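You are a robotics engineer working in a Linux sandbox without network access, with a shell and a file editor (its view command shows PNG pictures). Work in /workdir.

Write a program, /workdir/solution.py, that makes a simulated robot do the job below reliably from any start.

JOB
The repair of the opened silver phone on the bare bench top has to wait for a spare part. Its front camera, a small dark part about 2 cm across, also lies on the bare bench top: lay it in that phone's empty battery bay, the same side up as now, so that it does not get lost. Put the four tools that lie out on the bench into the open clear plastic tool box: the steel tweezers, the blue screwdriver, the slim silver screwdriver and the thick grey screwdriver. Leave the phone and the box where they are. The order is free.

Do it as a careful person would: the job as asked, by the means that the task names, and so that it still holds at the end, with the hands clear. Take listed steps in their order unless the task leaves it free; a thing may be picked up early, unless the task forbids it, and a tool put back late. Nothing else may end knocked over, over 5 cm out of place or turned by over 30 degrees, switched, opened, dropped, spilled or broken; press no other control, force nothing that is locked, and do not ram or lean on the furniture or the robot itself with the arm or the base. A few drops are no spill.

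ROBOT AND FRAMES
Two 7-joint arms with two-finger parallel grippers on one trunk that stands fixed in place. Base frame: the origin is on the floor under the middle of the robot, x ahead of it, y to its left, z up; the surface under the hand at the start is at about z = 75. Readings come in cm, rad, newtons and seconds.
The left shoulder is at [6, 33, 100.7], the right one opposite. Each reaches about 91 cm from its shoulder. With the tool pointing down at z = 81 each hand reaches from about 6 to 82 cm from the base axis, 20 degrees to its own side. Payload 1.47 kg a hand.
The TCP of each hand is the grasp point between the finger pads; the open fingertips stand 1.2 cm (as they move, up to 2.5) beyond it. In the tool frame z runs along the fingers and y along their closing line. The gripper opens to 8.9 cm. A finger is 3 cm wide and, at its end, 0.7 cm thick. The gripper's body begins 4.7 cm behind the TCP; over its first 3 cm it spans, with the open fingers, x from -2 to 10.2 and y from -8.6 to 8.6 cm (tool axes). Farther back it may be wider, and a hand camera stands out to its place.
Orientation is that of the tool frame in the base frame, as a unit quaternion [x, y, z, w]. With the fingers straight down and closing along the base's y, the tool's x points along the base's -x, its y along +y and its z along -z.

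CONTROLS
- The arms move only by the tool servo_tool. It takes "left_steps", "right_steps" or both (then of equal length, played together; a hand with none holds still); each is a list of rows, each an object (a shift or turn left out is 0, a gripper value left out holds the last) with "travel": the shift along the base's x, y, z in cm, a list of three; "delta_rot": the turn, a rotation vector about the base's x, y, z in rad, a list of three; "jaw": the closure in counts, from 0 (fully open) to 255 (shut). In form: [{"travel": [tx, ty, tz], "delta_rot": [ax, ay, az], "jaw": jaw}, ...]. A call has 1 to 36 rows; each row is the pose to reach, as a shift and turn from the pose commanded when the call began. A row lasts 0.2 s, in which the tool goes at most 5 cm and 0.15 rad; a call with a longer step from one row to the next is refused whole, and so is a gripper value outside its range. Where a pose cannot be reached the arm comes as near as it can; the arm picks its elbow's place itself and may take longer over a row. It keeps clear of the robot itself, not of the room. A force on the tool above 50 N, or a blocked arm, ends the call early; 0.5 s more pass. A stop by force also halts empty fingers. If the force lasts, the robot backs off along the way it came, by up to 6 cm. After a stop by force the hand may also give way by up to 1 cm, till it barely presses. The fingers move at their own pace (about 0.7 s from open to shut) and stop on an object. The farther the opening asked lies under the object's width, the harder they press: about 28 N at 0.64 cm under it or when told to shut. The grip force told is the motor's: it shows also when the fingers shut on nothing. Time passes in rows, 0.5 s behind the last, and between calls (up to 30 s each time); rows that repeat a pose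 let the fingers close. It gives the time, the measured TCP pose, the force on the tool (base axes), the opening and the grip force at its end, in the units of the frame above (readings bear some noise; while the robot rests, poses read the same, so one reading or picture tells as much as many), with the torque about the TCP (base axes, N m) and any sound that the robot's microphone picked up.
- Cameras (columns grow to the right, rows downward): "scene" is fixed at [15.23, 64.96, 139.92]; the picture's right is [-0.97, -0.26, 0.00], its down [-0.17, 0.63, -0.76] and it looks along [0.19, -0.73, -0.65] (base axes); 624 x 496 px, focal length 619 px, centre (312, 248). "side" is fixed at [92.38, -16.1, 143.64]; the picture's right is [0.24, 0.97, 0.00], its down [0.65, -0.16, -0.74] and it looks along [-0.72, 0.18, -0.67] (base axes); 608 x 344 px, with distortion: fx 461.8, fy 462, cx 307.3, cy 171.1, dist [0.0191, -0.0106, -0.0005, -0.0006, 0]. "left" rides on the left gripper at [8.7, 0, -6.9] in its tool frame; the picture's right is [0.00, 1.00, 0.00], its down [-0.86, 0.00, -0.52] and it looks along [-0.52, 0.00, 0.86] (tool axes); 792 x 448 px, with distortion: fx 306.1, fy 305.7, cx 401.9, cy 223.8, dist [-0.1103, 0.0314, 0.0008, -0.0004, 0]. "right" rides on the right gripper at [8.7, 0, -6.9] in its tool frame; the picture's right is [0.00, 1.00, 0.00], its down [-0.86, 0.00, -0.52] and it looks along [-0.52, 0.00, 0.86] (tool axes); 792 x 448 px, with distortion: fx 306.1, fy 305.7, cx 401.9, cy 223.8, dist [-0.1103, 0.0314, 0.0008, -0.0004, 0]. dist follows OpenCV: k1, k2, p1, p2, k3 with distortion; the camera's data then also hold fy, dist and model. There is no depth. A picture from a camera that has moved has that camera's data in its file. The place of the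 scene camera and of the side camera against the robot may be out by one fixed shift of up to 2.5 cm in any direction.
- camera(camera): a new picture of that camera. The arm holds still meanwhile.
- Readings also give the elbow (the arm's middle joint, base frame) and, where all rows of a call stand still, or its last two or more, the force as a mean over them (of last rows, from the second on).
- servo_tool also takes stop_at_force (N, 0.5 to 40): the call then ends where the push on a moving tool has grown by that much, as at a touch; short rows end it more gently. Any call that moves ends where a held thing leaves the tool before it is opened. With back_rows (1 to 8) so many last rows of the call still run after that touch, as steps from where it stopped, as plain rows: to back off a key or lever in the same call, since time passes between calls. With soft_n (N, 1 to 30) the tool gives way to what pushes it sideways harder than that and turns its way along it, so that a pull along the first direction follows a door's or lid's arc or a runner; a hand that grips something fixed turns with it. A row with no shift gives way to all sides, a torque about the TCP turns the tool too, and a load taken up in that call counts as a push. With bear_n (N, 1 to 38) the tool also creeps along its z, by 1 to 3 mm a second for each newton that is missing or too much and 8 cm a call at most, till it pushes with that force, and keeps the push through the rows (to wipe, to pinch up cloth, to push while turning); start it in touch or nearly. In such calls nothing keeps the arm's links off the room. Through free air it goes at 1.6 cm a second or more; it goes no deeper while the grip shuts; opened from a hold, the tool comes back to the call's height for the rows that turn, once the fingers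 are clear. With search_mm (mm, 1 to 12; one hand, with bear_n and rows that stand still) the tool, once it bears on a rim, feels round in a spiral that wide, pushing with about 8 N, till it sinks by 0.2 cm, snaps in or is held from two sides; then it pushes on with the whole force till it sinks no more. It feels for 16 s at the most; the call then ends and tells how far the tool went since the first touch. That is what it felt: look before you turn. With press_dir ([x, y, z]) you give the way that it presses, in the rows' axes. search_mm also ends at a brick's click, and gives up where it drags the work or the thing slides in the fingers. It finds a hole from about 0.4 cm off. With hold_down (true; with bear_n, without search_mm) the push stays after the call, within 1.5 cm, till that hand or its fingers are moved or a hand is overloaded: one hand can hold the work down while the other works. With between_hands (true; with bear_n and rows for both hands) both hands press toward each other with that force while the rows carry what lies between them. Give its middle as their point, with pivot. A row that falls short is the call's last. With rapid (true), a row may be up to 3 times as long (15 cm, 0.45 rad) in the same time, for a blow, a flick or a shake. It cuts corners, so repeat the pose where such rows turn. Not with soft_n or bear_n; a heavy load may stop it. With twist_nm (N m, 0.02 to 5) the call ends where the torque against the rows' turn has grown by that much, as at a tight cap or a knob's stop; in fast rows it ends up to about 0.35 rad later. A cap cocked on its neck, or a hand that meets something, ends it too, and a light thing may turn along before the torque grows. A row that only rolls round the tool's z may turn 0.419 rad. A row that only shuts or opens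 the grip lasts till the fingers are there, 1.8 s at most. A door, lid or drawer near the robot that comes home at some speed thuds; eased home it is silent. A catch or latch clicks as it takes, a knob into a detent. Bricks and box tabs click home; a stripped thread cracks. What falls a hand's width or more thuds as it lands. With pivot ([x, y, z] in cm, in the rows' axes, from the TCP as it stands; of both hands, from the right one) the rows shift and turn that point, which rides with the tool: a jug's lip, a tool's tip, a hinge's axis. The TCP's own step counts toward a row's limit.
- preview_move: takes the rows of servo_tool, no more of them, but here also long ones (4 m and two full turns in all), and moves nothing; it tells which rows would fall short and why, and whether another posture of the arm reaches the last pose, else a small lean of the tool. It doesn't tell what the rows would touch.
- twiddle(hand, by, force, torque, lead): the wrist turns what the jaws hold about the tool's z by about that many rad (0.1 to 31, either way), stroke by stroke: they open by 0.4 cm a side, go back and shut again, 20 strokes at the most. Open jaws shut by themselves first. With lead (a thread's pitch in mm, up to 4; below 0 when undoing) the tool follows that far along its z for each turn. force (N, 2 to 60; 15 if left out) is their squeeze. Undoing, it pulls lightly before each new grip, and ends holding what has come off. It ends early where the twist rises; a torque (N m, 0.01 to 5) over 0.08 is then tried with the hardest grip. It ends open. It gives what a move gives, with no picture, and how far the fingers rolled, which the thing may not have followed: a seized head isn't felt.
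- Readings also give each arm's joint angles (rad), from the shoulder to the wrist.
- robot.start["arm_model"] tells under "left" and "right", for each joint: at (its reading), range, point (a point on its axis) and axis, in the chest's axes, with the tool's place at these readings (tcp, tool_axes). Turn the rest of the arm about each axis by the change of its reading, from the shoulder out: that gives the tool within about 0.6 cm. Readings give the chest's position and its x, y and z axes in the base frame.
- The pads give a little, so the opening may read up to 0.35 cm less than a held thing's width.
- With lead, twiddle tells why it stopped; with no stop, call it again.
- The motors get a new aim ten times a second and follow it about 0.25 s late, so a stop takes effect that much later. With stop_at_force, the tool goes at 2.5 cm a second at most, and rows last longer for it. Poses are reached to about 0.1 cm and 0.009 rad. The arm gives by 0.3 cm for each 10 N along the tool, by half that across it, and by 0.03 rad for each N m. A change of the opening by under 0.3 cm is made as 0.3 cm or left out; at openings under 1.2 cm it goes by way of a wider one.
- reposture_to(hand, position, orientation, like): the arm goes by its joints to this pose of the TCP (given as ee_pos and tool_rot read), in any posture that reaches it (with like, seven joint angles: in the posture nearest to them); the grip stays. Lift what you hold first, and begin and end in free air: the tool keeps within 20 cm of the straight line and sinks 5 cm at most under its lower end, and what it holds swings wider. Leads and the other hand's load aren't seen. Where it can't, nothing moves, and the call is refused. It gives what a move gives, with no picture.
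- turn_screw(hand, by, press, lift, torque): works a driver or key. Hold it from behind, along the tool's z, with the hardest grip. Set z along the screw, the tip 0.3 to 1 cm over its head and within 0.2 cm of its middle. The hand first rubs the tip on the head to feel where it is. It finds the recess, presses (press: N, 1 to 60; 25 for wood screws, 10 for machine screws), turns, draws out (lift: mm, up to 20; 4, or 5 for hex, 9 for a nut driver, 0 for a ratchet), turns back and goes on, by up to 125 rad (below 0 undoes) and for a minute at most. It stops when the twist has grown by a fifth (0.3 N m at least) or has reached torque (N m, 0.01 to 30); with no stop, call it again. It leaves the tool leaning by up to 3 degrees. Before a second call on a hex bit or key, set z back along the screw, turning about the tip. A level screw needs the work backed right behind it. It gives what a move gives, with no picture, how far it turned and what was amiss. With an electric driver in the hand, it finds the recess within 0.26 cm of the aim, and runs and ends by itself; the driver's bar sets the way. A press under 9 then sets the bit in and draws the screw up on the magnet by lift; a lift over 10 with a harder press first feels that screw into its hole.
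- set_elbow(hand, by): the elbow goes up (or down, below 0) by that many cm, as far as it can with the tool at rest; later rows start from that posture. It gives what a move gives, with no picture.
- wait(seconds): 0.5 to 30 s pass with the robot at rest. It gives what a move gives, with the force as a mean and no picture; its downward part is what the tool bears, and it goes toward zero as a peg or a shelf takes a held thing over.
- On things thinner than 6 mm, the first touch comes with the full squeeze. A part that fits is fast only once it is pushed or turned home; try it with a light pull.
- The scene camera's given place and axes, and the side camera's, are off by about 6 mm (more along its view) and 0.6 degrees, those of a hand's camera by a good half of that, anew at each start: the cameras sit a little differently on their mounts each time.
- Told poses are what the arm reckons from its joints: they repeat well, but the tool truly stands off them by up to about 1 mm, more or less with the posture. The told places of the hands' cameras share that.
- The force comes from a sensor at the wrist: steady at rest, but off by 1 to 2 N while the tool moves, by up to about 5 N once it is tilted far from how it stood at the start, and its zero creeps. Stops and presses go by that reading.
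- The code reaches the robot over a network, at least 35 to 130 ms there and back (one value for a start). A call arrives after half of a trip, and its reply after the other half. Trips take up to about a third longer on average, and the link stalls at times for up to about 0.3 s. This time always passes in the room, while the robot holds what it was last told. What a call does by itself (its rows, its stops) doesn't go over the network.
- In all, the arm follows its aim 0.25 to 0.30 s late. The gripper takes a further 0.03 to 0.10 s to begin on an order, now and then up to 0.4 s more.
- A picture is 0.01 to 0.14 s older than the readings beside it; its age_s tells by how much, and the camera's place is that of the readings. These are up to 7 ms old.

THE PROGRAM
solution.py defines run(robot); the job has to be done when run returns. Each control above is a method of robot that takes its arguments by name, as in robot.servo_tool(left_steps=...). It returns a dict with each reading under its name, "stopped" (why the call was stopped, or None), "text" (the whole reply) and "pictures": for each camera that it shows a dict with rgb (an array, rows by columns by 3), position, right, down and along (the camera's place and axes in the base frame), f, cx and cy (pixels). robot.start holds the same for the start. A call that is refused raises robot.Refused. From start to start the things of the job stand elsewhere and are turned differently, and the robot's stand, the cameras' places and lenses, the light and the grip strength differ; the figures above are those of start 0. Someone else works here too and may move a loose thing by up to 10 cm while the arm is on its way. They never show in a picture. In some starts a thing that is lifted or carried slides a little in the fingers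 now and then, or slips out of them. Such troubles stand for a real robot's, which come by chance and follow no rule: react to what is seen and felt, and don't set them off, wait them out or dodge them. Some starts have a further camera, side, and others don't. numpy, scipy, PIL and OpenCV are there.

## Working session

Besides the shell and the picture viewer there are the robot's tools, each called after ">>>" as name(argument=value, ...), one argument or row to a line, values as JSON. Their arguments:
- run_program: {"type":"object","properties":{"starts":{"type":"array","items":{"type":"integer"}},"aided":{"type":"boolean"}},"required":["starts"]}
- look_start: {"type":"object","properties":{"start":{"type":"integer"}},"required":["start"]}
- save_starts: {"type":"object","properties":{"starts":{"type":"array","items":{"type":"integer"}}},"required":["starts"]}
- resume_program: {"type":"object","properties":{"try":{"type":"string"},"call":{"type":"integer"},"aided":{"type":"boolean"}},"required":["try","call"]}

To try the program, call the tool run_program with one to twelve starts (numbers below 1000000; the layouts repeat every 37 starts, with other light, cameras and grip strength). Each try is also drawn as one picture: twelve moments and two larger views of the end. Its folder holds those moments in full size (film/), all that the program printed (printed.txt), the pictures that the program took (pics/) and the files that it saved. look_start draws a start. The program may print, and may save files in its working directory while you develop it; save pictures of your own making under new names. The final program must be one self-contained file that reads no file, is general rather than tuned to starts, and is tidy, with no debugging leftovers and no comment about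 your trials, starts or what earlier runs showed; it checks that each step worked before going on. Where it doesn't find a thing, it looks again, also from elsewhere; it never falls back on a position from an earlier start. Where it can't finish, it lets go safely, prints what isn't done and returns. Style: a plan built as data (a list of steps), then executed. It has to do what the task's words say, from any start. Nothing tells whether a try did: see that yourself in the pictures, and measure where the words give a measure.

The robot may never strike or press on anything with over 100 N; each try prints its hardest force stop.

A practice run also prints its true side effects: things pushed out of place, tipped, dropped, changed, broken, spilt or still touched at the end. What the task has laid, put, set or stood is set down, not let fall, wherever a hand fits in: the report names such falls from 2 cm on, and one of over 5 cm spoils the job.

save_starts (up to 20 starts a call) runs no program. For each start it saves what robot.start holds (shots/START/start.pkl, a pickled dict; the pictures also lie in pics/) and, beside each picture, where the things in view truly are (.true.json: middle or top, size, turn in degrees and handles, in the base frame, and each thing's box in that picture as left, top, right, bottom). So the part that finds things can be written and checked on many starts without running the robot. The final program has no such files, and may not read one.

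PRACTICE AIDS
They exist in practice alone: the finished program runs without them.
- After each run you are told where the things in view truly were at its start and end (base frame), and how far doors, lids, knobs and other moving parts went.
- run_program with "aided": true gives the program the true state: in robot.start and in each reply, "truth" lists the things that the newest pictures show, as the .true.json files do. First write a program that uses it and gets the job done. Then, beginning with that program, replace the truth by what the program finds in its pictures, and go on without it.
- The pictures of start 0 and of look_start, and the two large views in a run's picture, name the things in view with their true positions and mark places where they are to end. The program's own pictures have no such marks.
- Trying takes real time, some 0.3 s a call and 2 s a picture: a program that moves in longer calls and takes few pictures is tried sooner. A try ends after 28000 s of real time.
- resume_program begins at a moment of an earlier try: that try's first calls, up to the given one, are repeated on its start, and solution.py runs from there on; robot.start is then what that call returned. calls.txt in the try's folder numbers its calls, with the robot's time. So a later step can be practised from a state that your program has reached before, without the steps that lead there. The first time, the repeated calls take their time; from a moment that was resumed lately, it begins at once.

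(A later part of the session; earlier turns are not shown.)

>>> run_program(
  starts=[0,10,15,16],
  aided=true,
)

```text
start 0: the program crashed; ended at 55 s after 20 calls; force stops 0; side effects: none; picture: runs/011_start0/film.png
truly, at the start (base frame, cm): front camera middle [34.2, 19.1, 75.2], turned -177.0 degrees; silver housing battery bay top [41.6, 28.9, 75.1], turned -90.0 degrees; curved tweezers middle [31.5, 7.9, 75.1], turned -160.0 degrees; clear tool box top [35.8, -30.6, 75.2], turned 174.0 degrees; five-point screwdriver middle [36.2, -5.0, 75.6], turned -90.0 degrees; cross screwdriver middle [36.8, 0.0, 75.7], turned -91.0 degrees; three-point screwdriver middle [36.8, -10.0, 75.8], turned -90.0 degrees; fan rotor middle [54.7, 35.9, 115.6], turned to -0.2 degrees (shut 0.0, open 360.0); tilting fan head middle [54.7, 38.9, 115.7], turned to -0.0 degrees (shut 0.0, open 30.0); flat screwdriver swivel middle [43.6, -28.2, 75.9], turned to 0.0 degrees (shut 0.0, open 360.0); flat screwdriver middle [38.3, -27.3, 75.9], turned 81.0 degrees; fan dial middle [51.6, 43.1, 95.1], turned to 0.0 degrees (shut 0.0, open 120.0); three-point screwdriver swivel middle [31.3, -10.0, 75.9], turned to -0.0 degrees (shut 0.0, open 360.0); brass-capped screwdriver swivel middle [42.8, -30.1, 75.8], turned to -0.2 degrees (shut 0.0, open 360.0); brass-capped screwdriver middle [36.9, -28.6, 75.7], turned 76.0 degrees; tool box middle [35.8, -30.5, 76.2], turned 174.0 degrees
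truly, at the end (base frame, cm): front camera middle [37.6, 25.2, 75.9], turned 179.0 degrees; silver housing battery bay top [41.6, 28.9, 75.1], turned -90.0 degrees; curved tweezers middle [31.5, 7.9, 75.1], turned -160.0 degrees; clear tool box top [35.8, -30.6, 75.2], turned 174.0 degrees; five-point screwdriver middle [36.2, -5.0, 75.6], turned -90.0 degrees; cross screwdriver middle [36.8, 0.0, 75.7], turned -91.0 degrees; three-point screwdriver middle [36.8, -10.0, 75.8], turned -90.0 degrees; speaker module middle [37.0, 26.0, 75.3], turned -90.0 degrees; opened phone middle [42.0, 28.0, 75.3], turned -90.0 degrees; logic board middle [42.9, 27.1, 75.3], turned -90.0 degrees; rear camera middle [48.1, 25.9, 75.3], turned -90.0 degrees; tweezer arm middle [32.4, 7.9, 75.5], turned to 3.2 degrees (shut 0.0, open 3.0); table fan middle [55.1, 42.4, 93.5], turned -90.0 degrees; cotton wad middle [41.0, -33.1, 75.9]; brass-capped screwdriver swivel middle [42.8, -30.1, 75.8], turned to -0.2 degrees (shut 0.0, open 360.0); fan dial middle [51.6, 43.1, 95.1], turned to 0.0 degrees (shut 0.0, open 120.0)
truly, parts that move: fan rotor turns from 0 (shut) to 360 (open) degrees: -0.2 at the start, -0.2 to -0.2 on the way, -0.2 at the end; tilting fan head turns from 0 (shut) to 30 (open) degrees: -0 at the start, -0 to -0 on the way, -0 at the end; flat screwdriver swivel turns from 0 (shut) to 360 (open) degrees: 0 at the start, 0 to 0 on the way, 0 at the end; fan dial turns from 0 (shut) to 120 (open) degrees: 0 at the start, 0 to 0 on the way, 0 at the end; three-point screwdriver swivel turns from 0 (shut) to 360 (open) degrees: -0 at the start, -0 to -0 on the way, -0 at the end; brass-capped screwdriver swivel turns from 0 (shut) to 360 (open) degrees: -0.2 at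 the start, -0.2 to -0.2 on the way, -0.2 at the end; five-point screwdriver swivel turns from 0 (shut) to 360 (open) degrees: 0.1 at the start, 0.1 to 0.1 on the way, 0.1 at the end; tool box lid turns from 0 (shut) to 188 (open) degrees: 188 at the start, 188 to 188 on the way, 188 at the end
Traceback (most recent call last):
  File "solution.py", line 1181, in run
    with contextlib.redirect_stdout(b): _run(_Proxy(robot))
                                        ~~~~^^^^^^^^^^^^^^^
  File "solution.py", line 1075, in run
    Job(robot).do(PLAN)
    ~~~~~~~~~~~~~^^^^^^
  File "solution.py", line 1063, in do
    undone = [step for step in plan if not self.attempt(step)]
                                           ~~~~~~~~~~~~^^^^^^
  File "solution.py", line 1053, in attempt
    if out_of_sight and self.guarded(self.confirm, step, set_down):
                        ~~~~~~~~~~~~^^^^^^^^^^^^^^^^^^^^^^^^^^^^^^
  File "solution.py", line 1043, in guarded
    return action(*arguments)
TypeError: _c() takes 2 positional arguments but 3 were given

start 10: the program crashed; ended at 55 s after 20 calls; force stops 0; side effects: none; picture: runs/011_start10/film.png
truly, at the start (base frame, cm): front camera middle [39.1, 13.7, 75.2], turned 7.0 degrees; silver housing battery bay top [41.6, 23.9, 75.1], turned -90.0 degrees; curved tweezers middle [39.9, 5.0, 75.1], turned 42.0 degrees; clear tool box top [42.6, -37.2, 75.2], turned -22.0 degrees; five-point screwdriver middle [36.2, -10.0, 75.6], turned -90.0 degrees; cross screwdriver middle [36.8, -5.0, 75.7], turned -91.0 degrees; three-point screwdriver middle [36.8, -15.0, 75.8], turned -90.0 degrees; fan rotor middle [54.7, 30.9, 115.6], turned to -0.2 degrees (shut 0.0, open 360.0); tool box lid middle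 [46.4, -27.7, 76.2], turned to 188.0 degrees (shut 0.0, open 188.0); three-point screwdriver swivel middle [31.2, -15.0, 75.9], turned to -0.0 degrees (shut 0.0, open 360.0); tilting fan head middle [54.7, 33.9, 115.7], turned to -0.0 degrees (shut 0.0, open 30.0); five-point screwdriver swivel middle [29.7, -10.0, 75.9], turned to 0.1 degrees (shut 0.0, open 360.0); cotton wad middle [38.3, -33.4, 75.9]; cross screwdriver swivel middle [31.1, -4.9, 75.8], turned to 0.1 degrees (shut 0.0, open 360.0); ring magnet middle [41.9, -35.8, 75.7], turned -23.0 degrees; tweezer arm middle [39.0, 4.6, 75.5], turned to 3.2 degrees (shut 0.0, open 3.0)
truly, at the end (base frame, cm): front camera middle [40.1, 20.4, 75.8], turned 4.0 degrees; silver housing battery bay top [41.6, 23.9, 75.1], turned -90.0 degrees; curved tweezers middle [39.9, 5.0, 75.1], turned 42.0 degrees; clear tool box top [42.6, -37.2, 75.2], turned -22.0 degrees; five-point screwdriver middle [36.2, -10.0, 75.6], turned -90.0 degrees; cross screwdriver middle [36.8, -5.0, 75.7], turned -91.0 degrees; three-point screwdriver middle [36.8, -15.0, 75.8], turned -90.0 degrees; opened phone middle [42.0, 23.0, 75.3], turned -90.0 degrees; speaker module middle [37.0, 21.0, 75.3], turned -90.0 degrees; logic board middle [42.9, 22.1, 75.3], turned -90.0 degrees; rear camera middle [48.1, 20.9, 75.3], turned -90.0 degrees; tweezer arm middle [39.0, 4.6, 75.5], turned to 3.2 degrees (shut 0.0, open 3.0); table fan middle [55.1, 37.4, 93.5], turned -90.0 degrees; fan dial middle [51.6, 38.1, 95.1], turned to 0.0 degrees (shut 0.0, open 120.0); ring magnet middle [41.9, -35.8, 75.7], turned -23.0 degrees; tool box middle [42.5, -37.3, 76.2], turned -22.0 degrees
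truly, parts that move: fan rotor turns from 0 (shut) to 360 (open) degrees: -0.2 at the start, -0.2 to -0.2 on the way, -0.2 at the end; tool box lid turns from 0 (shut) to 188 (open) degrees: 188 at the start, 188 to 188 on the way, 188 at the end; three-point screwdriver swivel turns from 0 (shut) to 360 (open) degrees: -0 at the start, -0 to -0 on the way, -0 at the end; tilting fan head turns from 0 (shut) to 30 (open) degrees: -0 at the start, -0 to -0 on the way, -0 at the end; five-point screwdriver swivel turns from 0 (shut) to 360 (open) degrees: 0.1 at the start, 0.1 to 0.1 on the way, 0.1 at the end; cross screwdriver swivel turns from 0 (shut) to 360 (open) degrees: 0.1 at the start, 0.1 to 0.1 on the way, 0.1 at the end; tweezer arm turns from 0 (shut) to 3 (open) degrees: 3.2 at the start, 3.2 to 3.2 on the way, 3.2 at the end; fan dial turns from 0 (shut) to 120 (open) degrees: 0 at the start, 0 to 0 on the way, 0 at the end
Traceback (most recent call last):
  File "solution.py", line 1181, in run
    with contextlib.redirect_stdout(b): _run(_Proxy(robot))
                                        ~~~~^^^^^^^^^^^^^^^
  File "solution.py", line 1075, in run
    Job(robot).do(PLAN)
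    ~~~~~~~~~~~~~^^^^^^
  File "solution.py", line 1063, in do
    undone = [step for step in plan if not self.attempt(step)]
                                           ~~~~~~~~~~~~^^^^^^
  File "solution.py", line 1053, in attempt
    if out_of_sight and self.guarded(self.confirm, step, set_down):
                        ~~~~~~~~~~~~^^^^^^^^^^^^^^^^^^^^^^^^^^^^^^
  File "solution.py", line 1043, in guarded
    return action(*arguments)
TypeError: _c() takes 2 positional arguments but 3 were given

start 15: the program crashed; ended at 58 s after 20 calls; force stops 0; side effects: none; picture: runs/011_start15/film.png
truly, at the start (base frame, cm): front camera middle [37.8, 9.7, 75.2], turned -13.0 degrees; silver housing battery bay top [41.6, 18.9, 75.1], turned -90.0 degrees; curved tweezers middle [48.3, -10.6, 75.1], turned 49.0 degrees; clear tool box top [35.5, -39.0, 75.2], turned -148.0 degrees; five-point screwdriver middle [36.2, -15.0, 75.6], turned -90.0 degrees; cross screwdriver middle [36.8, -10.0, 75.7], turned -91.0 degrees; three-point screwdriver middle [36.8, -20.0, 75.8], turned -90.0 degrees; flat screwdriver swivel middle [40.1, -32.3, 75.9], turned to 0.0 degrees (shut 0.0, open 360.0); brass-capped screwdriver swivel middle [40.7, -34.3, 75.8], turned to -0.2 degrees (shut 0.0, open 360.0); cotton wad middle [41.1, -37.7, 75.9]; flat screwdriver middle [35.4, -34.9, 75.9], turned 119.0 degrees; fan rotor middle [54.7, 25.9, 115.6], turned to -0.2 degrees (shut 0.0, open 360.0); brass-capped screwdriver middle [35.2, -36.7, 75.7], turned 113.0 degrees; ring magnet middle [37.1, -39.2, 75.7], turned -149.0 degrees; tool box middle [35.4, -38.9, 76.2], turned -148.0 degrees; tilting fan head middle [54.7, 28.9, 115.7], turned to -0.0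 degrees (shut 0.0, open 30.0)
truly, at the end (base frame, cm): front camera middle [39.3, 15.7, 75.7], turned 0.0 degrees; silver housing battery bay top [41.6, 18.9, 75.1], turned -90.0 degrees; curved tweezers middle [48.3, -10.6, 75.1], turned 49.0 degrees; clear tool box top [35.5, -39.0, 75.2], turned -148.0 degrees; five-point screwdriver middle [36.2, -15.0, 75.6], turned -90.0 degrees; cross screwdriver middle [36.8, -10.0, 75.7], turned -91.0 degrees; three-point screwdriver middle [36.8, -20.0, 75.8], turned -90.0 degrees; opened phone middle [42.0, 18.0, 75.3], turned -90.0 degrees; speaker module middle [37.0, 16.0, 75.3], turned -90.0 degrees; logic board middle [42.9, 17.1, 75.3], turned -90.0 degrees; rear camera middle [48.1, 15.9, 75.3], turned -90.0 degrees; table fan middle [55.1, 32.4, 93.5], turned -90.0 degrees; fan dial middle [51.6, 33.1, 95.1], turned to 0.0 degrees (shut 0.0, open 120.0); cotton wad middle [41.1, -37.7, 75.9]; brass-capped screwdriver swivel middle [40.7, -34.3, 75.8], turned to -0.2 degrees (shut 0.0, open 360.0); flat screwdriver swivel middle [40.1, -32.3, 75.9], turned to 0.0 degrees (shut 0.0, open 360.0)
truly, parts that move: flat screwdriver swivel turns from 0 (shut) to 360 (open) degrees: 0 at the start, 0 to 0 on the way, 0 at the end; brass-capped screwdriver swivel turns from 0 (shut) to 360 (open) degrees: -0.2 at the start, -0.2 to -0.2 on the way, -0.2 at the end; fan rotor turns from 0 (shut) to 360 (open) degrees: -0.2 at the start, -0.2 to -0.2 on the way, -0.2 at the end; tilting fan head turns from 0 (shut) to 30 (open) degrees: -0 at the start, -0 to -0 on the way, -0 at the end; fan dial turns from 0 (shut) to 120 (open) degrees: 0 at the start, 0 to 0 on the way, 0 at the end; three-point screwdriver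 swivel turns from 0 (shut) to 360 (open) degrees: -0 at the start, -0 to -0 on the way, -0 at the end; tool box lid turns from 0 (shut) to 188 (open) degrees: 188 at the start, 188 to 188 on the way, 188 at the end; tweezer arm turns from 0 (shut) to 3 (open) degrees: 3.2 at the start, 3.2 to 3.2 on the way, 3.2 at the end
Traceback (most recent call last):
  File "solution.py", line 1181, in run
    with contextlib.redirect_stdout(b): _run(_Proxy(robot))
                                        ~~~~^^^^^^^^^^^^^^^
  File "solution.py", line 1075, in run
    Job(robot).do(PLAN)
    ~~~~~~~~~~~~~^^^^^^
  File "solution.py", line 1063, in do
    undone = [step for step in plan if not self.attempt(step)]
                                           ~~~~~~~~~~~~^^^^^^
  File "solution.py", line 1053, in attempt
    if out_of_sight and self.guarded(self.confirm, step, set_down):
                        ~~~~~~~~~~~~^^^^^^^^^^^^^^^^^^^^^^^^^^^^^^
  File "solution.py", line 1043, in guarded
    return action(*arguments)
TypeError: _c() takes 2 positional arguments but 3 were given

start 16: the program crashed; ended at 54 s after 20 calls; force stops 0; side effects: none; picture: runs/011_start16/film.png
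truly, at the start (base frame, cm): front camera middle [35.9, 17.5, 75.2], turned -35.0 degrees; silver housing battery bay top [41.6, 28.9, 75.1], turned -90.0 degrees; curved tweezers middle [31.1, 6.3, 75.1], turned 152.0 degrees; clear tool box top [38.0, -30.9, 75.2], turned -33.0 degrees; five-point screwdriver middle [36.2, -5.0, 75.6], turned -90.0 degrees; cross screwdriver middle [36.8, 0.0, 75.7], turned -91.0 degrees; three-point screwdriver middle [36.8, -10.0, 75.8], turned -90.0 degrees; fan rotor middle [54.7, 35.9, 115.6], turned to -0.2 degrees (shut 0.0, open 360.0); tilting fan head middle [54.7, 38.9, 115.7], turned to -0.0 degrees (shut 0.0, open 30.0); fan dial middle [51.6, 43.1, 95.1], turned to 0.0 degrees (shut 0.0, open 120.0); three-point screwdriver swivel middle [31.3, -10.0, 75.9], turned to -0.0 degrees (shut 0.0, open 360.0); five-point screwdriver swivel middle [29.7, -5.0, 75.9], turned to 0.1 degrees (shut 0.0, open 360.0); tool box lid middle [43.6, -22.3, 76.2], turned to 188.0 degrees (shut 0.0, open 188.0); cotton wad middle [34.5, -26.3, 75.9]; cross screwdriver swivel middle [31.1, 0.1, 75.8], turned to 0.1 degrees (shut 0.0, open 360.0); logic board middle [42.9, 27.1, 75.3], turned -90.0 degrees
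truly, at the end (base frame, cm): front camera middle [38.7, 22.4, 75.2], turned -26.0 degrees; silver housing battery bay top [41.6, 28.9, 75.1], turned -90.0 degrees; curved tweezers middle [31.1, 6.3, 75.1], turned 152.0 degrees; clear tool box top [38.0, -30.9, 75.2], turned -33.0 degrees; five-point screwdriver middle [36.2, -5.0, 75.6], turned -90.0 degrees; cross screwdriver middle [36.8, 0.0, 75.7], turned -91.0 degrees; three-point screwdriver middle [36.8, -10.0, 75.8], turned -90.0 degrees; speaker module middle [37.0, 26.0, 75.3], turned -90.0 degrees; logic board middle [42.9, 27.1, 75.3], turned -90.0 degrees; opened phone middle [42.0, 28.0, 75.3], turned -90.0 degrees; rear camera middle [48.1, 25.9, 75.3], turned -90.0 degrees; tweezer arm middle [31.8, 5.7, 75.5], turned to 3.2 degrees (shut 0.0, open 3.0); rubber press block middle [44.2, -34.3, 75.6], turned -33.0 degrees; tool box middle [37.9, -31.0, 76.2], turned -33.0 degrees; ring magnet middle [37.6, -29.4, 75.7], turned -34.0 degrees; brass-capped screwdriver middle [36.1, -32.2, 75.7], turned -132.0 degrees
truly, parts that move: fan rotor turns from 0 (shut) to 360 (open) degrees: -0.2 at the start, -0.2 to -0.2 on the way, -0.2 at the end; tilting fan head turns from 0 (shut) to 30 (open) degrees: -0 at the start, -0 to -0 on the way, -0 at the end; fan dial turns from 0 (shut) to 120 (open) degrees: 0 at the start, 0 to 0 on the way, 0 at the end; three-point screwdriver swivel turns from 0 (shut) to 360 (open) degrees: -0 at the start, -0 to -0 on the way, -0 at the end; five-point screwdriver swivel turns from 0 (shut) to 360 (open) degrees: 0.1 at the start, 0.1 to 0.1 on the way, 0.1 at the end; tool box lid turns from 0 (shut) to 188 (open) degrees: 188 at the start, 188 to 188 on the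 way, 188 at the end; cross screwdriver swivel turns from 0 (shut) to 360 (open) degrees: 0.1 at the start, 0.1 to 0.1 on the way, 0.1 at the end; brass-capped screwdriver swivel turns from 0 (shut) to 360 (open) degrees: -0.1 at the start, -0.1 to -0.1 on the way, -0.1 at the end
Traceback (most recent call last):
  File "solution.py", line 1181, in run
    with contextlib.redirect_stdout(b): _run(_Proxy(robot))
                                        ~~~~^^^^^^^^^^^^^^^
  File "solution.py", line 1075, in run
    Job(robot).do(PLAN)
    ~~~~~~~~~~~~~^^^^^^
  File "solution.py", line 1063, in do
    undone = [step for step in plan if not self.attempt(step)]
                                           ~~~~~~~~~~~~^^^^^^
  File "solution.py", line 1053, in attempt
    if out_of_sight and self.guarded(self.confirm, step, set_down):
                        ~~~~~~~~~~~~^^^^^^^^^^^^^^^^^^^^^^^^^^^^^^
  File "solution.py", line 1043, in guarded
    return action(*arguments)
TypeError: _c() takes 2 positional arguments but 3 were given
```

```bash
cd /workdir && ls dev runs && cat dev/build.sh && cat dev/wrapdev.py && wc -l dev/p*.py
```

```text
dev:
aided1.py
base.py
build.sh
ev.py
ev2.py
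explib.py
fing.py
geo.py
mont.py
p1_camera.py
p2_match.py
p3_sight.py
p4_hand.py
p5_job.py
runlog.py
sh.py
show.sh
sol.py
t1.py
t10.py
t2.py
t3.py
t7.py
t8.py
t9.py
truth.py
vdiff.py
wrapdev.py

runs:
003_start0
004_start0
004_start1
005_start0
006_start0
006_start7
007_start2
007_start5
007_start7
008_start1
008_start10
008_start11
008_start12
008_start13
008_start14
008_start15
008_start3
008_start4
008_start6
008_start8
008_start9
009_start12
010_start12
010_start2
010_start26
010_start9
011_start0
011_start10
011_start15
011_start16
cd /workdir/dev
cat p1_camera.py p2_match.py p3_sight.py p4_hand.py p5_job.py > sol.py
cp sol.py ../solution.py
if [ "$1" != final ]; then python3 -c "
print(open('wrapdev.py').read().replace('EVSRC',open('ev.py').read()).replace('INJECTMODE','${1:-0}'))" >> ../solution.py; fi
python3 -c "import sol"; python3 -m pyflakes sol.py 2>/dev/null; true


import pickle as _pk, time as _time, traceback as _tb, sys as _sys
_sys.path.insert(0,'/workdir/dev')
_LOG=open('dev.txt','w'); _PICS=[]; _T={}
def _log(*a): print(*a,file=_LOG,flush=True)
EVSRC
def _fmt(p): return None if p is None else f"({p.xy[0]:.2f},{p.xy[1]:.2f},{np.degrees(p.yaw):.0f}) l={p.lift:.1f} s={p.score:.2f}"
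def _err(name,p):
    t=tpose(_T,name)
    if t is None: return ''
    P=Pose(*t)
    if p is None: return ' TRUE '+_fmt(P)
    e=P.to_own(p.xy); return f" err({e[0]:.2f},{e[1]:.2f},{np.degrees(wrap(p.yaw-P.yaw)):.1f})"
class _Proxy:
    def __init__(s,r):
        s.r=r; s.start=r.start; s.Refused=r.Refused; s.st=r.start; s.tr(r.start)
    def tr(s,rep):
        for t in rep.get('truth') or []:
            if t['name'] in NAMES.values():
                o=_T.get(t['name']); c=t.get('centre',t.get('top'))
                if o and np.linalg.norm(np.array(o.get('centre',o.get('top')))-c)>0.35: _log('      T',t['name'],c,t['yaw'],t.get('tilt'))
            _T[t['name']]=t
    def __getattr__(s,n):
        def f(**k):
            rep=_inject(s,k) if n=='servo_tool' and _INJECT else None
            rep=rep or getattr(s.r,n)(**k)
            if n=='camera':
                s.tr(rep); c=k['camera']
                _PICS.append(dict(cam=c,st={a:b for a,b in s.st.items() if a not in('pictures','truth','arm_model','text')},T=dict(_T),tag=_tb.extract_stack()[-3].name+':'+_CUR[0]))
                _log('  pic',len(_PICS)-1,_PICS[-1]['tag']); _pk.dump(_PICS,open('meta.pkl','wb'))
            elif 'left_ee_pos' in rep:
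                s.st=rep; h='left' if 'left_steps' in k or k.get('hand')=='left' else 'right'
                a=Rotation.from_quat(rep[h+'_tool_rot']).as_matrix()
                _log('    mv',rep['clock'],h[0],rep[h+'_ee_pos'],'yaw %.0f'%np.degrees(np.arctan2(-a[0,1],a[1,1])),'w',rep[h+'_width'],'g',rep[h+'_grasp_force'],'F',rep[h+'_wrist_force'],'j',np.round(rep[h+'_joint angles'],1).tolist(),(rep['stopped'] or '').split(':')[-1][:32])
                s.tr(rep)
                if rep[h+'_grasp_force']>4 and _CUR[0] and tpose(_T,_CUR[0]):
                    P=Pose(*tpose(_T,_CUR[0])); t=_T[NAMES[_CUR[0]]]; e=-P.to_own(rep[h+'_ee_pos'][:2])
                    _log('      H slide %.2f side %.2f dz %.2f tilt %s'%(e[0],e[1],t['centre'][2]-rep[h+'_ee_pos'][2]+2.5,t.get('tilt')))
            return rep
        return f
_CUR=['']
_INJECT=INJECTMODE; _DONE=set()
def _inject(s,k):
    h='left' if 'left_steps' in k else 'right'; rows=k[h+'_steps']; nm=_CUR[0]
    if s.st[h+'_grasp_force']<4 or nm in _DONE or 'travel' not in rows[0] or 'stop_at_force' in k: return None
    rng=np.random.default_rng(int(s.start['pictures']['left']['rgb'].sum())+len(nm)+_INJECT)
    H=Pose(*tpose(_T,'phone' if nm=='front camera' else 'tool box'))
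    half=BAY+rng.uniform(-0.7,3) if nm=='front camera' else TRAY+rng.uniform(-2,6)
    if _INJECT>=100: half=half+rng.uniform(2,7)*(1 if nm=='front camera' else 2.5)
    for i,r in enumerate(rows):
        if np.linalg.norm(r['travel'][:2])>0.5 and H.encloses(np.array(s.st[h+'_ee_pos'][:2])+r['travel'][:2],half):
            _DONE.add(nm); part=[dict(x) for x in rows[:i+1]]; part[max(i-1,0)]['jaw']=jaw_counts(s.st[h+'_width']+0.8); _log('INJECT')
            s.r.servo_tool(**{h+'_steps':part+[part[-1]]*2}); rep=dict(s.r.servo_tool(**{h+'_steps':[{'jaw':255}]})); rep['stopped']='injected slip'; return rep
_confirm=Job.confirm
def _c(s,step):
    r=_confirm(s,step)
    if not _T: _log('CONFIRM',r); return r
    t=_T.get(NAMES[step.thing.name]); H=Pose(*tpose(_T,step.holder.name)); P=tpose(_T,step.thing.name)
    _log('CONFIRM',r,'true in holder',np.round(H.to_own(P[0]),1),round(np.degrees(wrap(P[1]-H.yaw))),'z',t['centre'][2],'tilt',t.get('tilt')); return r
Job.confirm=_c
_pg=Job.plan_grip
def _g(s,thing,*a):
    g=_pg(s,thing,*a)
    if g.room<0.7 or g.along: _log('  grip along %.1f w %.2f op %.2f room %.2f'%(g.along,g.width,g.opening,g.room))
    return g
Job.plan_grip=_g
_find=find
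def find(thing,view,centre,reach,*a,**k):
    p=_find(thing,view,centre,reach,*a,**k); _log('  find',thing.name,reach,_fmt(p),_err(thing.name,p)); return p
def _wrapf(name):
    g=globals()[name]
    def f(*a,**k):
        r=g(*a,**k); th=[x.name for x in a if isinstance(x,Thing)]
        if isinstance(r,tuple): _log('  '+name,r[0],_fmt(r[1]),_err(th[0],r[1]) if r[1] else ''); return r
        _log('  '+name,th,(_fmt(r)+(_err(th[0],r) if th else '')) if isinstance(r,Pose) else r if r is None or isinstance(r,bool) else np.round(r,2) if not hasattr(r,'__dict__') else {x:np.round(y,2).tolist() for x,y in r.__dict__.items()}); return r
    globals()[name]=f
for _n in ('slide_in_hand','outcome_at_box','outcome_at_phone'):
    if _n in globals(): _wrapf(_n)
_lay=Job.lay
def _l(s,step):
    _CUR[0]=step.thing.name; _log('LAY',step.thing.name)
    try: return _lay(s,step)
    except Exception as e: _log('SETBACK',e); raise
Job.lay=_l
_run=run
def run(robot):
    t=_time.process_time()
    try:
        import contextlib,io
        b=io.StringIO()
        with contextlib.redirect_stdout(b): _run(_Proxy(robot))
        L=b.getvalue().splitlines(); print(len(L),'lines',[l for l in L if 'Not done' in l])
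    except Exception: _log(_tb.format_exc()); raise
    finally:
        _log('CPU',_time.process_time()-t)
        if _T:
            for st in PLAN:
                t=_T.get(NAMES[st.thing.name]); H=Pose(*tpose(_T,st.holder.name)); P=tpose(_T,st.thing.name)
                _log('END',st.thing.name[:5],*np.round(H.to_own(P[0]),1),round(np.degrees(wrap(P[1]-H.yaw))),'z',t['centre'][2],'t',t.get('tilt'))
  197 dev/p1_camera.py
  214 dev/p2_match.py
  141 dev/p3_sight.py
  166 dev/p4_hand.py
  357 dev/p5_job.py
 1075 total
```

```bash
cd /workdir && cat dev/p1_camera.py dev/p2_match.py
```

```text
"""Lays the front camera in the phone's battery bay and puts four tools into the clear box.

Everything is found in the hand cameras' pictures, by matching drawings of the things to
them. Lengths are in cm and angles in rad, in the base frame unless said otherwise.
"""
from dataclasses import dataclass, replace
from itertools import product

import cv2
import numpy as np
from scipy.optimize import least_squares, minimize
from scipy.spatial.distance import cdist
from scipy.spatial.transform import Rotation

BENCH = 75.0


# ---------------------------------------------------------------- plane geometry

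def wrap(angle):
    return (angle + np.pi) % (2 * np.pi) - np.pi


def unit(angle):
    return np.array([np.cos(angle), np.sin(angle)])


def turning(angle):
    return np.column_stack([unit(angle), unit(angle + np.pi / 2)])


def rectangle(x0, x1, y0, y1, corner=0.0):
    centres = [(x1 - corner, y1 - corner), (x0 + corner, y1 - corner),
               (x0 + corner, y0 + corner), (x1 - corner, y0 + corner)]
    return np.array([centre + corner * unit((quarter + part) * np.pi / 2)
                     for quarter, centre in enumerate(centres) for part in np.linspace(0, 1, 5)])


def disc(x, y, radius):
    return rectangle(x - radius, x + radius, y - radius, y + radius, radius)


def trace(outline):
    """Closely spaced points along an outline."""
    loop = np.vstack([outline, outline[:1]])
    way = np.r_[0, np.cumsum(np.linalg.norm(np.diff(loop, axis=0), axis=1))]
    return np.column_stack([np.interp(np.arange(0, way[-1], 0.25), way, axis) for axis in loop.T])


def border(outlines, distance=0.0):
    """Points all round the outlines, at this distance from their hull."""
    around = np.concatenate(outlines)[:, None] + disc(0, 0, distance)
    return trace(cv2.convexHull(np.float32(around.reshape(-1, 2)))[:, 0])


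def gap(points, outlines):
    """The least distance from the points to the outlines; below 0 within one."""
    points = np.asarray(points).tolist()
    return min((-cv2.pointPolygonTest(outline, point, True)
                for outline in map(np.float32, outlines) for point in points), default=10.0)


@dataclass
class Pose:
    """A place and heading, the height of what the thing lies on, and how well it matched."""
    xy: np.ndarray
    yaw: float
    lift: float = 0.0
    score: float = 0.0

    def to_base(self, points):
        return np.asarray(points) @ turning(self.yaw).T + self.xy

    def to_own(self, points):
        return (np.asarray(points) - self.xy) @ turning(self.yaw)

    def encloses(self, points, half_size):
        return bool(np.all(np.abs(self.to_own(points)) < half_size))

    def near(self, other, distance, angle=np.pi):
        return (np.linalg.norm(self.xy - other.xy) <= distance
                and abs(wrap(self.yaw - other.yaw)) <= angle)


# ---------------------------------------------------------------- hand cameras

CAMERA_PLACE = np.array([8.66, 0.0, -6.9])
CAMERA_AXES = np.array([[0, 1, 0], [-0.8559, 0, -0.5172], [-0.5172, 0, 0.8559]]).T
# Straight stretches of an open finger's silhouette, in the tool frame.
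FINGER_EDGES = np.array([
    [(1.484, 5.333, -2.2), (1.484, 5.333, -0.7)], [(1.484, 5.227, 0.0), (1.484, 5.227, 1.0)],
    [(1.484, 5.0, 1.1), (1.484, 4.7, 1.1)], [(1.1, 4.44, 1.054), (-1.1, 4.44, 1.054)],
    [(-1.412, 4.44, 0.6), (-1.412, 4.44, -2.0)]])
GREY, LIGHT, BLUE, BUSY, SEEN = range(5)


def to_pixels(picture, points):
    """Pixels of points that are given in the camera's own axes."""
    depth = np.maximum(points[..., 2], 0.1)
    x, y = np.clip(points[..., 0] / depth, -3, 3), np.clip(points[..., 1] / depth, -3, 3)
    k1, k2, p1, p2, k3 = picture.get("dist", np.zeros(5))
    r2 = x * x + y * y
    radial = 1 + r2 * (k1 + r2 * (k2 + r2 * k3))
    column = x * radial + 2 * p1 * x * y + p2 * (r2 + 2 * x * x)
    row = y * radial + 2 * p2 * x * y + p1 * (r2 + 2 * y * y)
    return np.stack([picture["f"] * column + picture["cx"],
                     picture.get("fy", picture["f"]) * row + picture["cy"]], -1)


def read(image, pixels):
    """The image at a two-dimensional array of pixels; zero outside it."""
    return cv2.remap(image, pixels.astype(np.float32), None, cv2.INTER_LINEAR)


def fit_mount(pictures):
    """The shift and turn of a camera on its mount, from where it sees the open fingers."""
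    ends = np.concatenate([FINGER_EDGES, FINGER_EDGES[:, ::-1] * (1, -1, 1)])
    points = np.linspace(ends[:, 0], ends[:, 1], 8, axis=1)
    points = (points - CAMERA_PLACE) @ CAMERA_AXES

    def silhouette(mount):
        moved = (points - mount[:3]) @ Rotation.from_rotvec(mount[3:]).as_matrix()
        return to_pixels(pictures[0], moved).reshape(-1, 2)

    nominal = silhouette(np.zeros(6))
    outward = np.repeat(nominal[7::8] - nominal[::8], 8, axis=0) @ turning(np.pi / 2).T
    outward /= np.linalg.norm(outward, axis=1, keepdims=True)
    images = [np.log(cv2.GaussianBlur(np.float32(p["rgb"]).mean(2), (0, 0), 0.8) + 100)
              for p in pictures]
    across, along = np.arange(-0.7, 0.71, 0.1), np.arange(-1.2, 1.21, 0.15)
    trials = np.array([[*shift, 0, 0, 0] for shift in product(across, across, along)])
    drawn = np.array([silhouette(trial) for trial in trials])
    contrast = sum(np.tanh(3 * (read(image, drawn + 2 * outward) - read(image, drawn - 2 * outward)))
                   for image in images)
    mount = trials[contrast.sum(1).argmax()]

    offsets = np.arange(-4, 4.01, 0.1)
    spread = np.array([0.16, 0.16, 0.35, 0.006, 0.006, 0.006])
    for _ in range(3):
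        guess = silhouette(mount)
        scan = guess + offsets[:, None, None] * outward
        step = np.mean([read(image, scan + outward) - read(image, scan - outward)
                        for image in images], 0)
        edge, sharp = guess + offsets[step.argmax(0), None] * outward, step.max(0) > 0.1
        mount = least_squares(
            lambda m: np.r_[((silhouette(m) - edge) * outward).sum(1) * sharp, m / spread],
            mount, x_scale=spread, loss="soft_l1").x
    return mount


class View:
    """A hand camera's picture as layers: how grey (the bench is yellowish), how light, how
    blue and how busy each pixel is, and whether it shows the room rather than a finger."""

    def __init__(self, picture, mount, width):
        axes = np.column_stack([picture[name] for name in ("right", "down", "along")])
        turn = Rotation.from_rotvec(mount[3:]).as_matrix()
        self.picture = picture
        self.place = picture["position"] + axes @ mount[:3]
        self.axes = axes @ turn
        self.tool_axes = axes @ CAMERA_AXES.T
        self.tool_place = picture["position"] - self.tool_axes @ CAMERA_PLACE

        red, green, blue = cv2.split(cv2.GaussianBlur(np.float32(picture["rgb"]), (0, 0), 0.8) + 10)
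        light = np.log((red + green + blue) / 3 + 30)
        slope = np.hypot(*np.gradient(light))
        seen = np.ones_like(light)
        for block in finger_blocks(width):
            corners = ((block - CAMERA_PLACE) @ CAMERA_AXES - mount[:3]) @ turn
            cv2.fillConvexPoly(seen, cv2.convexHull(np.int32(to_pixels(picture, corners))), 0)
        self.layers = [np.clip(np.log(2 * blue / (red + green)), -0.32, 0.1), light,
                       np.clip(np.log((green + blue) / (2 * red)), 0.1, 0.4),
                       cv2.GaussianBlur(np.tanh(slope / 0.05), (0, 0), 1.0), seen]

    def sample(self, points, layers):
        """The given layers at a grid of points, and which of the points are in sight."""
        pixels = to_pixels(self.picture, (points - self.place) @ self.axes)
        seen = np.float32(read(self.layers[SEEN], pixels) > 0.999)
        return {layer: read(self.layers[layer], pixels) for layer in layers}, seen

    def sample_level(self, places, height, layers=(GREY, LIGHT, BLUE, BUSY)):
        return self.sample(np.dstack([places, np.full(places.shape[:2], BENCH + height)]), layers)


def tip_reach(width):
    """How far the fingertips stand beyond the TCP at this opening."""
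    return np.interp(width, [0, 1.0, 3.0, 3.7, 5.4, 7.2, 8.9], [2.45, 2.5, 2.5, 2.45, 2.25, 1.85, 1.2])


def finger_blocks(width):
    """Corners of blocks that enclose the fingers and their links, in the tool frame."""
    inner, tip = width / 2, tip_reach(width)
    blocks = [((-1.6, 1.6), (inner - 0.1, inner + 1.1), (tip - 6.0, tip + 0.05)),
              ((-1.9, 1.9), (inner - 0.2, inner + 2.0), (tip - 6.5, tip - 3.4)),
              ((-1.9, 1.9), (inner, inner + 4.5), (tip - 6.5, tip - 4.2))]
    return [np.array(list(product(*block))) * (1, side, 1) for block in blocks for side in (1, -1)]


# ---------------------------------------------------------------- matching drawings

GRAIN = {GREY: 0.012, LIGHT: 0.06, BLUE: 0.02, BUSY: 0.08}


class Drawing:
    """How a thing looks from above. Each sheet is (layer, weight, margin, patches) and each
    patch (outline, height, value), painted in order over a margin of value 0; a patch of
    value None is left out of the comparison."""

    def __init__(self, sheets, height, cell, coarse, turns):
        self.height, self.cell, self.coarse, self.turns = height, cell, coarse, turns
        self.radius = max(np.linalg.norm(outline, axis=1).max() + margin
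                          for _, _, margin, patches in sheets for outline, _, _ in patches)
        self.size = (2 * int(self.radius / (cell * coarse)) + 3) * coarse
        self.sheets = [(layer, weight, *self.paint(margin, patches))
                       for layer, weight, margin, patches in sheets]
        self.dots = []
        for layer, weight, values, mask, heights in self.sheets:
            rows, columns = np.nonzero(mask > 0.9)
            places = (np.column_stack([columns, rows]) - (self.size - 1) / 2) * cell
            self.dots.append((layer, weight, places, heights[rows, columns], values[rows, columns]))

    def paint(self, margin, patches):
        fine = 4
        canvas = np.zeros((self.size * fine, self.size * fine, 3), np.float32)
        shapes = [[np.int32(np.floor((outline / self.cell + self.size / 2) * fine))]
                  for outline, _, _ in patches]
        for shape, (_, height, value) in zip(shapes, patches):
            if value is not None and margin:
                cv2.polylines(canvas, shape, True, (0, 1, height), int(2 * fine * margin / self.cell))
        for shape, (_, height, value) in zip(shapes, patches):
            cv2.fillPoly(canvas, shape, (0, 0, 0) if value is None else (value, 1, height))
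        small = cv2.resize(canvas, (self.size, self.size), interpolation=cv2.INTER_AREA)
        soft = cv2.GaussianBlur(small, (0, 0), 0.7)
        share = np.maximum(soft[..., 1], 1e-3)
        return soft[..., 0] / share, small[..., 1], soft[..., 2] / share

    def compare(self, view, place_dots):
        """Weighted correlation with the view, and the part of the drawing that is in sight."""
        score = in_sight = 0.0
        for layer, weight, places, heights, drawn in self.dots:
            found, seen = view.sample(place_dots(places, heights)[None], [layer])
            seen = seen[0] > 0
            in_sight += weight * seen.mean()
            if seen.sum() > 10:
                a, b = drawn[seen] - drawn[seen].mean(), found[layer][0, seen]
                energy = max(a @ a, 0.6 * drawn.var() * len(drawn))
                score += weight * (a @ b) / np.sqrt(energy * len(b) * (b.var() + GRAIN[layer] ** 2))
        return score, in_sight

    def compare_at(self, view, pose):
        return self.compare(view, lambda places, heights: np.column_stack(
            [pose.to_base(places), BENCH + pose.lift + heights]))

    def refine(self, view, rough):
        """The best match close to a rough pose."""
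        scale = self.cell * self.coarse * np.array([1, 1, 1.5 / self.radius])

        def shifted(step):
            ahead, aside, turn = step * scale
            return Pose(rough.to_base((ahead, aside)), wrap(rough.yaw + turn), rough.lift)

        def merit(step):
            return self.compare_at(view, shifted(step))[0]

        start = max(np.outer(np.arange(-3, 3.1, 0.5), (1, 0, 0)), key=merit)
        result = minimize(lambda step: -merit(step), start, method="Nelder-Mead",
                          options={"initial_simplex": start + np.eye(4, 3, -1), "xatol": 0.04,
                                   "fatol": 1e-3, "maxfev": 150})
        return replace(shifted(result.x), score=-result.fun)

    def best_of(self, view, poses):
        return self.refine(view, max(poses, key=lambda pose: self.compare_at(view, pose)[0]))

    def search(self, view, centre, reach, count=4, lift=0.0):
        """The best distinct matches within reach of the centre, the best first."""
        pitch, side = self.cell * self.coarse, self.size // self.coarse
        cells = 2 * int(reach / pitch) + side
        line = (np.arange(cells * self.coarse) - (cells * self.coarse - 1) / 2) * self.cell
        layers, seen = view.sample_level(np.dstack(np.meshgrid(line, line)) + centre,
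                                         lift + self.height, {sheet[0] for sheet in self.sheets})

        def shrink(image):
            return cv2.resize(image, None, fx=1 / self.coarse, fy=1 / self.coarse,
                              interpolation=cv2.INTER_AREA)

        def slide(image, stamp):
            return cv2.matchTemplate(image, stamp, cv2.TM_CCORR)

        seen = np.float32(shrink(seen) > 0.99)
        layers = {layer: shrink(image) * seen for layer, image in layers.items()}
        yaws = np.arange(self.turns) * 2 * np.pi / self.turns
        scores = np.zeros((self.turns, cells - side + 1, cells - side + 1), np.float32)
        for score, yaw in zip(scores, yaws):
            turn = cv2.getRotationMatrix2D(((self.size - 1) / 2,) * 2, -np.degrees(yaw), 1)
            for layer, weight, values, mask, _ in self.sheets:
                level = values - (values * mask).sum() / mask.sum()
                drawn, mask = (shrink(cv2.warpAffine(image, turn, image.shape))
                               for image in (level * mask, mask))
                image = layers[layer]
                area = np.maximum(slide(seen, mask), 1)
                mean = slide(image, mask) / area
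                variance = np.maximum(slide(image * image, mask) / area - mean ** 2, 0)
                agreement = slide(image, drawn) - mean * slide(seen, drawn)
                score += weight * agreement / np.sqrt(
                    (drawn ** 2).sum() * area * (variance + GRAIN[layer] ** 2))

        starts = []
        for _ in range(count):
            k, row, column = np.unravel_index(scores.argmax(), scores.shape)
            place = centre + (np.array([column, row]) - int(reach / pitch)) * pitch
            starts.append(Pose(place, yaws[k], lift))
            span = int(0.4 * self.radius / pitch) + 1
            alike = abs(wrap(yaws - yaws[k])) < 0.6
            scores[alike, max(row - span, 0):row + span + 1, max(column - span, 0):column + span + 1] = -1
        return sorted((self.refine(view, pose) for pose in starts), key=lambda pose: -pose.score)


# ---------------------------------------------------------------- the things

@dataclass(eq=False)
class Thing:
    """Its own frame has its origin where it is gripped and its y along the closing line."""
    name: str
    drawing: Drawing
    outlines: list
    least_score: float
    width: float = 0.0
    blue: bool = False


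def turned_part(*profile):
    """Outline of a round part from its (place along the axis, radius) pairs."""
    half = np.array(profile)
    return np.concatenate([half, half[::-1] * (1, -1)])


def screwdriver(name, width, height, cap, neck, grip, cone_end, tip, blue=False):
    handle = [turned_part((cap[0], cap[1]), (neck[0], cap[1])),
              turned_part((neck[0], neck[1]), (grip[0], neck[1])),
              turned_part((grip[0], width / 2), (grip[1], width / 2)),
              turned_part((grip[1], 0.46), (cone_end, 0.2))]
    bit = turned_part((cone_end, 0.15), (tip, 0.08))
    solid = [(part, height, 1) for part in handle]
    colour = (BLUE, 0.5, 0.6, solid[1:]) if blue else (GREY, 0.5, 0.6, solid + [(bit, height, None)])
    sheets = [colour, (BUSY, 0.25, 0.7, solid + [(bit * (1, 2), height, 1.3)]),
              (LIGHT, 0.25, 0.5, [(bit, height, -1), (handle[-1], height, None)])]
    return Thing(name, Drawing(sheets, height, 0.1, 3, 72), handle + [bit], 0.5, width, blue)


def tweezers():
    blade = turned_part((-6.55, 0.42), (-6.3, 0.5), (-3, 0.5), (0.5, 0.56), (2, 0.52), (4.3, 0.2))
    beak = np.array([(4.3, 0.24), (5.3, 0.15), (6.1, -0.3), (6.8, -1.0), (6.5, -1.05),
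                     (5.8, -0.45), (5.1, -0.18), (4.3, -0.16)])
    holes = [(disc(x, 0, 0.17), 0.5, -1) for x in (-0.83, 0, 0.8, 1.62)]
    sheets = [(GREY, 0.8, 0.6, [(blade, 0.35, 1), (beak, 0.45, 0.8)]),
              (LIGHT, 0.2, 0, [(rectangle(-2.2, 2.4, -0.32, 0.32), 0.5, 0)] + holes)]
    return Thing("tweezers", Drawing(sheets, 0.4, 0.1, 3, 72), [blade, beak], 0.55, 1.05)


def front_camera():
    flex = np.array([(-0.57, 0.34), (-0.48, 0.49), (0.52, 0.49), (0.6, 0.03), (1.01, -0.08),
                     (1.15, -0.34), (1.15, -0.82), (1.03, -1.01), (0.7, -0.91), (0.46, -0.91),
                     (0.43, -1.13), (-0.38, -1.16), (-0.57, -0.95)])
    patches = [(flex, 0.07, -1), (rectangle(-0.47, 0.43, -1.07, -0.65), 0.2, -0.3),
               (rectangle(-0.39, 0.35, -0.99, -0.73), 0.2, -1), (disc(0.82, -0.35, 0.14), 0.1, -0.3),
               (rectangle(-0.51, 0.51, -0.45, 0.45), 0.3, 0), (disc(0, 0, 0.4), 0.42, 0),
               (disc(0, 0, 0.25), 0.42, -1)]
    drawing = Drawing([(LIGHT, 1.0, 0.6, patches)], 0.2, 0.07, 2, 24)
    return Thing("front camera", drawing, [flex], 0.62, 1.0)


def phone():
    """Its origin is the middle of the battery bay."""
    body = rectangle(-6.5, 7.4, -4.25, 2.5, 1.0)
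    plates = [(-6.2, -5.2, 0.6, 1.6), (-6.2, -5.4, -1.7, -0.3), (-5.2, -4.0, -3.6, -2.3),
              (0.4, 1.9, -4.0, -2.3)]
    inside = [(body, 0.6, None), (rectangle(-6.25, 7.15, -4.0, 2.25, 0.8), 0.45, -1),
              (rectangle(-4.5, 4.5, -1.95, 1.85), 0.2, 0)]
    sheets = [(LIGHT, 0.6, 0, inside + [(rectangle(*plate), 0.5, 0) for plate in plates]),
              (GREY, 0.2, 1.0, [(body, 0.5, 1)]),
              (BUSY, 0.2, 1.0, [(body, 0.5, 1), (rectangle(-5.7, 6.6, -3.45, 1.7), 0.5, None)])]
    return Thing("phone", Drawing(sheets, 0.4, 0.13, 3, 60), [body], 0.5)


def tool_box():
    """Its origin is the middle of the tray; the lid lies open on its +y side."""
    tray, hollow = rectangle(-8.8, 8.8, -5.08, 5.08, 1.0), rectangle(-8.5, 8.5, -4.78, 4.78, 0.7)
    contents = rectangle(-8.05, 8.05, -4.33, 4.33, 0.4)
    lid, latch = rectangle(-8.8, 8.8, 5.1, 15.2, 1.0), rectangle(-0.9, 0.9, 15.2, 16.6)
    hinge = rectangle(-8.0, 8.0, 4.8, 5.5)
    lid_patches = [(rectangle(-8.8, 8.8, 5.1, far, 1.0), RIM - 0.14 * (far - 6), 1)
                   for far in (15.2, 13, 11, 9, 7.2)]
    whole = lid_patches + [(latch, 0.9, 1), (tray, RIM, 1), (hollow, RIM, 0.4), (hinge, RIM, 1.4),
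                           (contents, RIM, None), (rectangle(-7, 7, 7.5, 13.5), 0, None)]
    rim = [(tray, RIM, 1), (hollow, RIM, 0.25), (contents, RIM, None),
           (rectangle(-9.5, 9.5, 5.1, 6), RIM, None)]
    drawing = Drawing([(GREY, 0.45, 1.0, whole), (GREY, 0.55, 0.45, rim)], RIM, 0.12, 3, 120)
    return Thing("tool box", drawing, [tray, rectangle(-9.2, 9.2, 5.1, 15.3), latch], 0.45)


RIM = 2.35
TRAY, BAY = np.array([8.4, 4.65]), np.array([4.5, 1.9])
BLUE_DRIVER = screwdriver("blue screwdriver", 1.27, 0.7, (-4.75, 0.82), (-3.85, 0.5),
                          (-1.55, 3.2), 4.35, 6.75, blue=True)
SLIM_DRIVER = screwdriver("slim silver screwdriver", 1.1, 0.7, (-6.2, 0.9), (-4.8, 0.38),
                          (-1.7, 2.65), 4.0, 7.0)
THICK_DRIVER = screwdriver("thick grey screwdriver", 1.68, 0.85, (-5.5, 0.88), (-4.2, 0.4),
                           (-1.55, 2.05), 3.35, 5.8)
TWEEZERS, FRONT_CAMERA, PHONE, BOX = tweezers(), front_camera(), phone(), tool_box()
TOOLS = [TWEEZERS, BLUE_DRIVER, SLIM_DRIVER, THICK_DRIVER]
```

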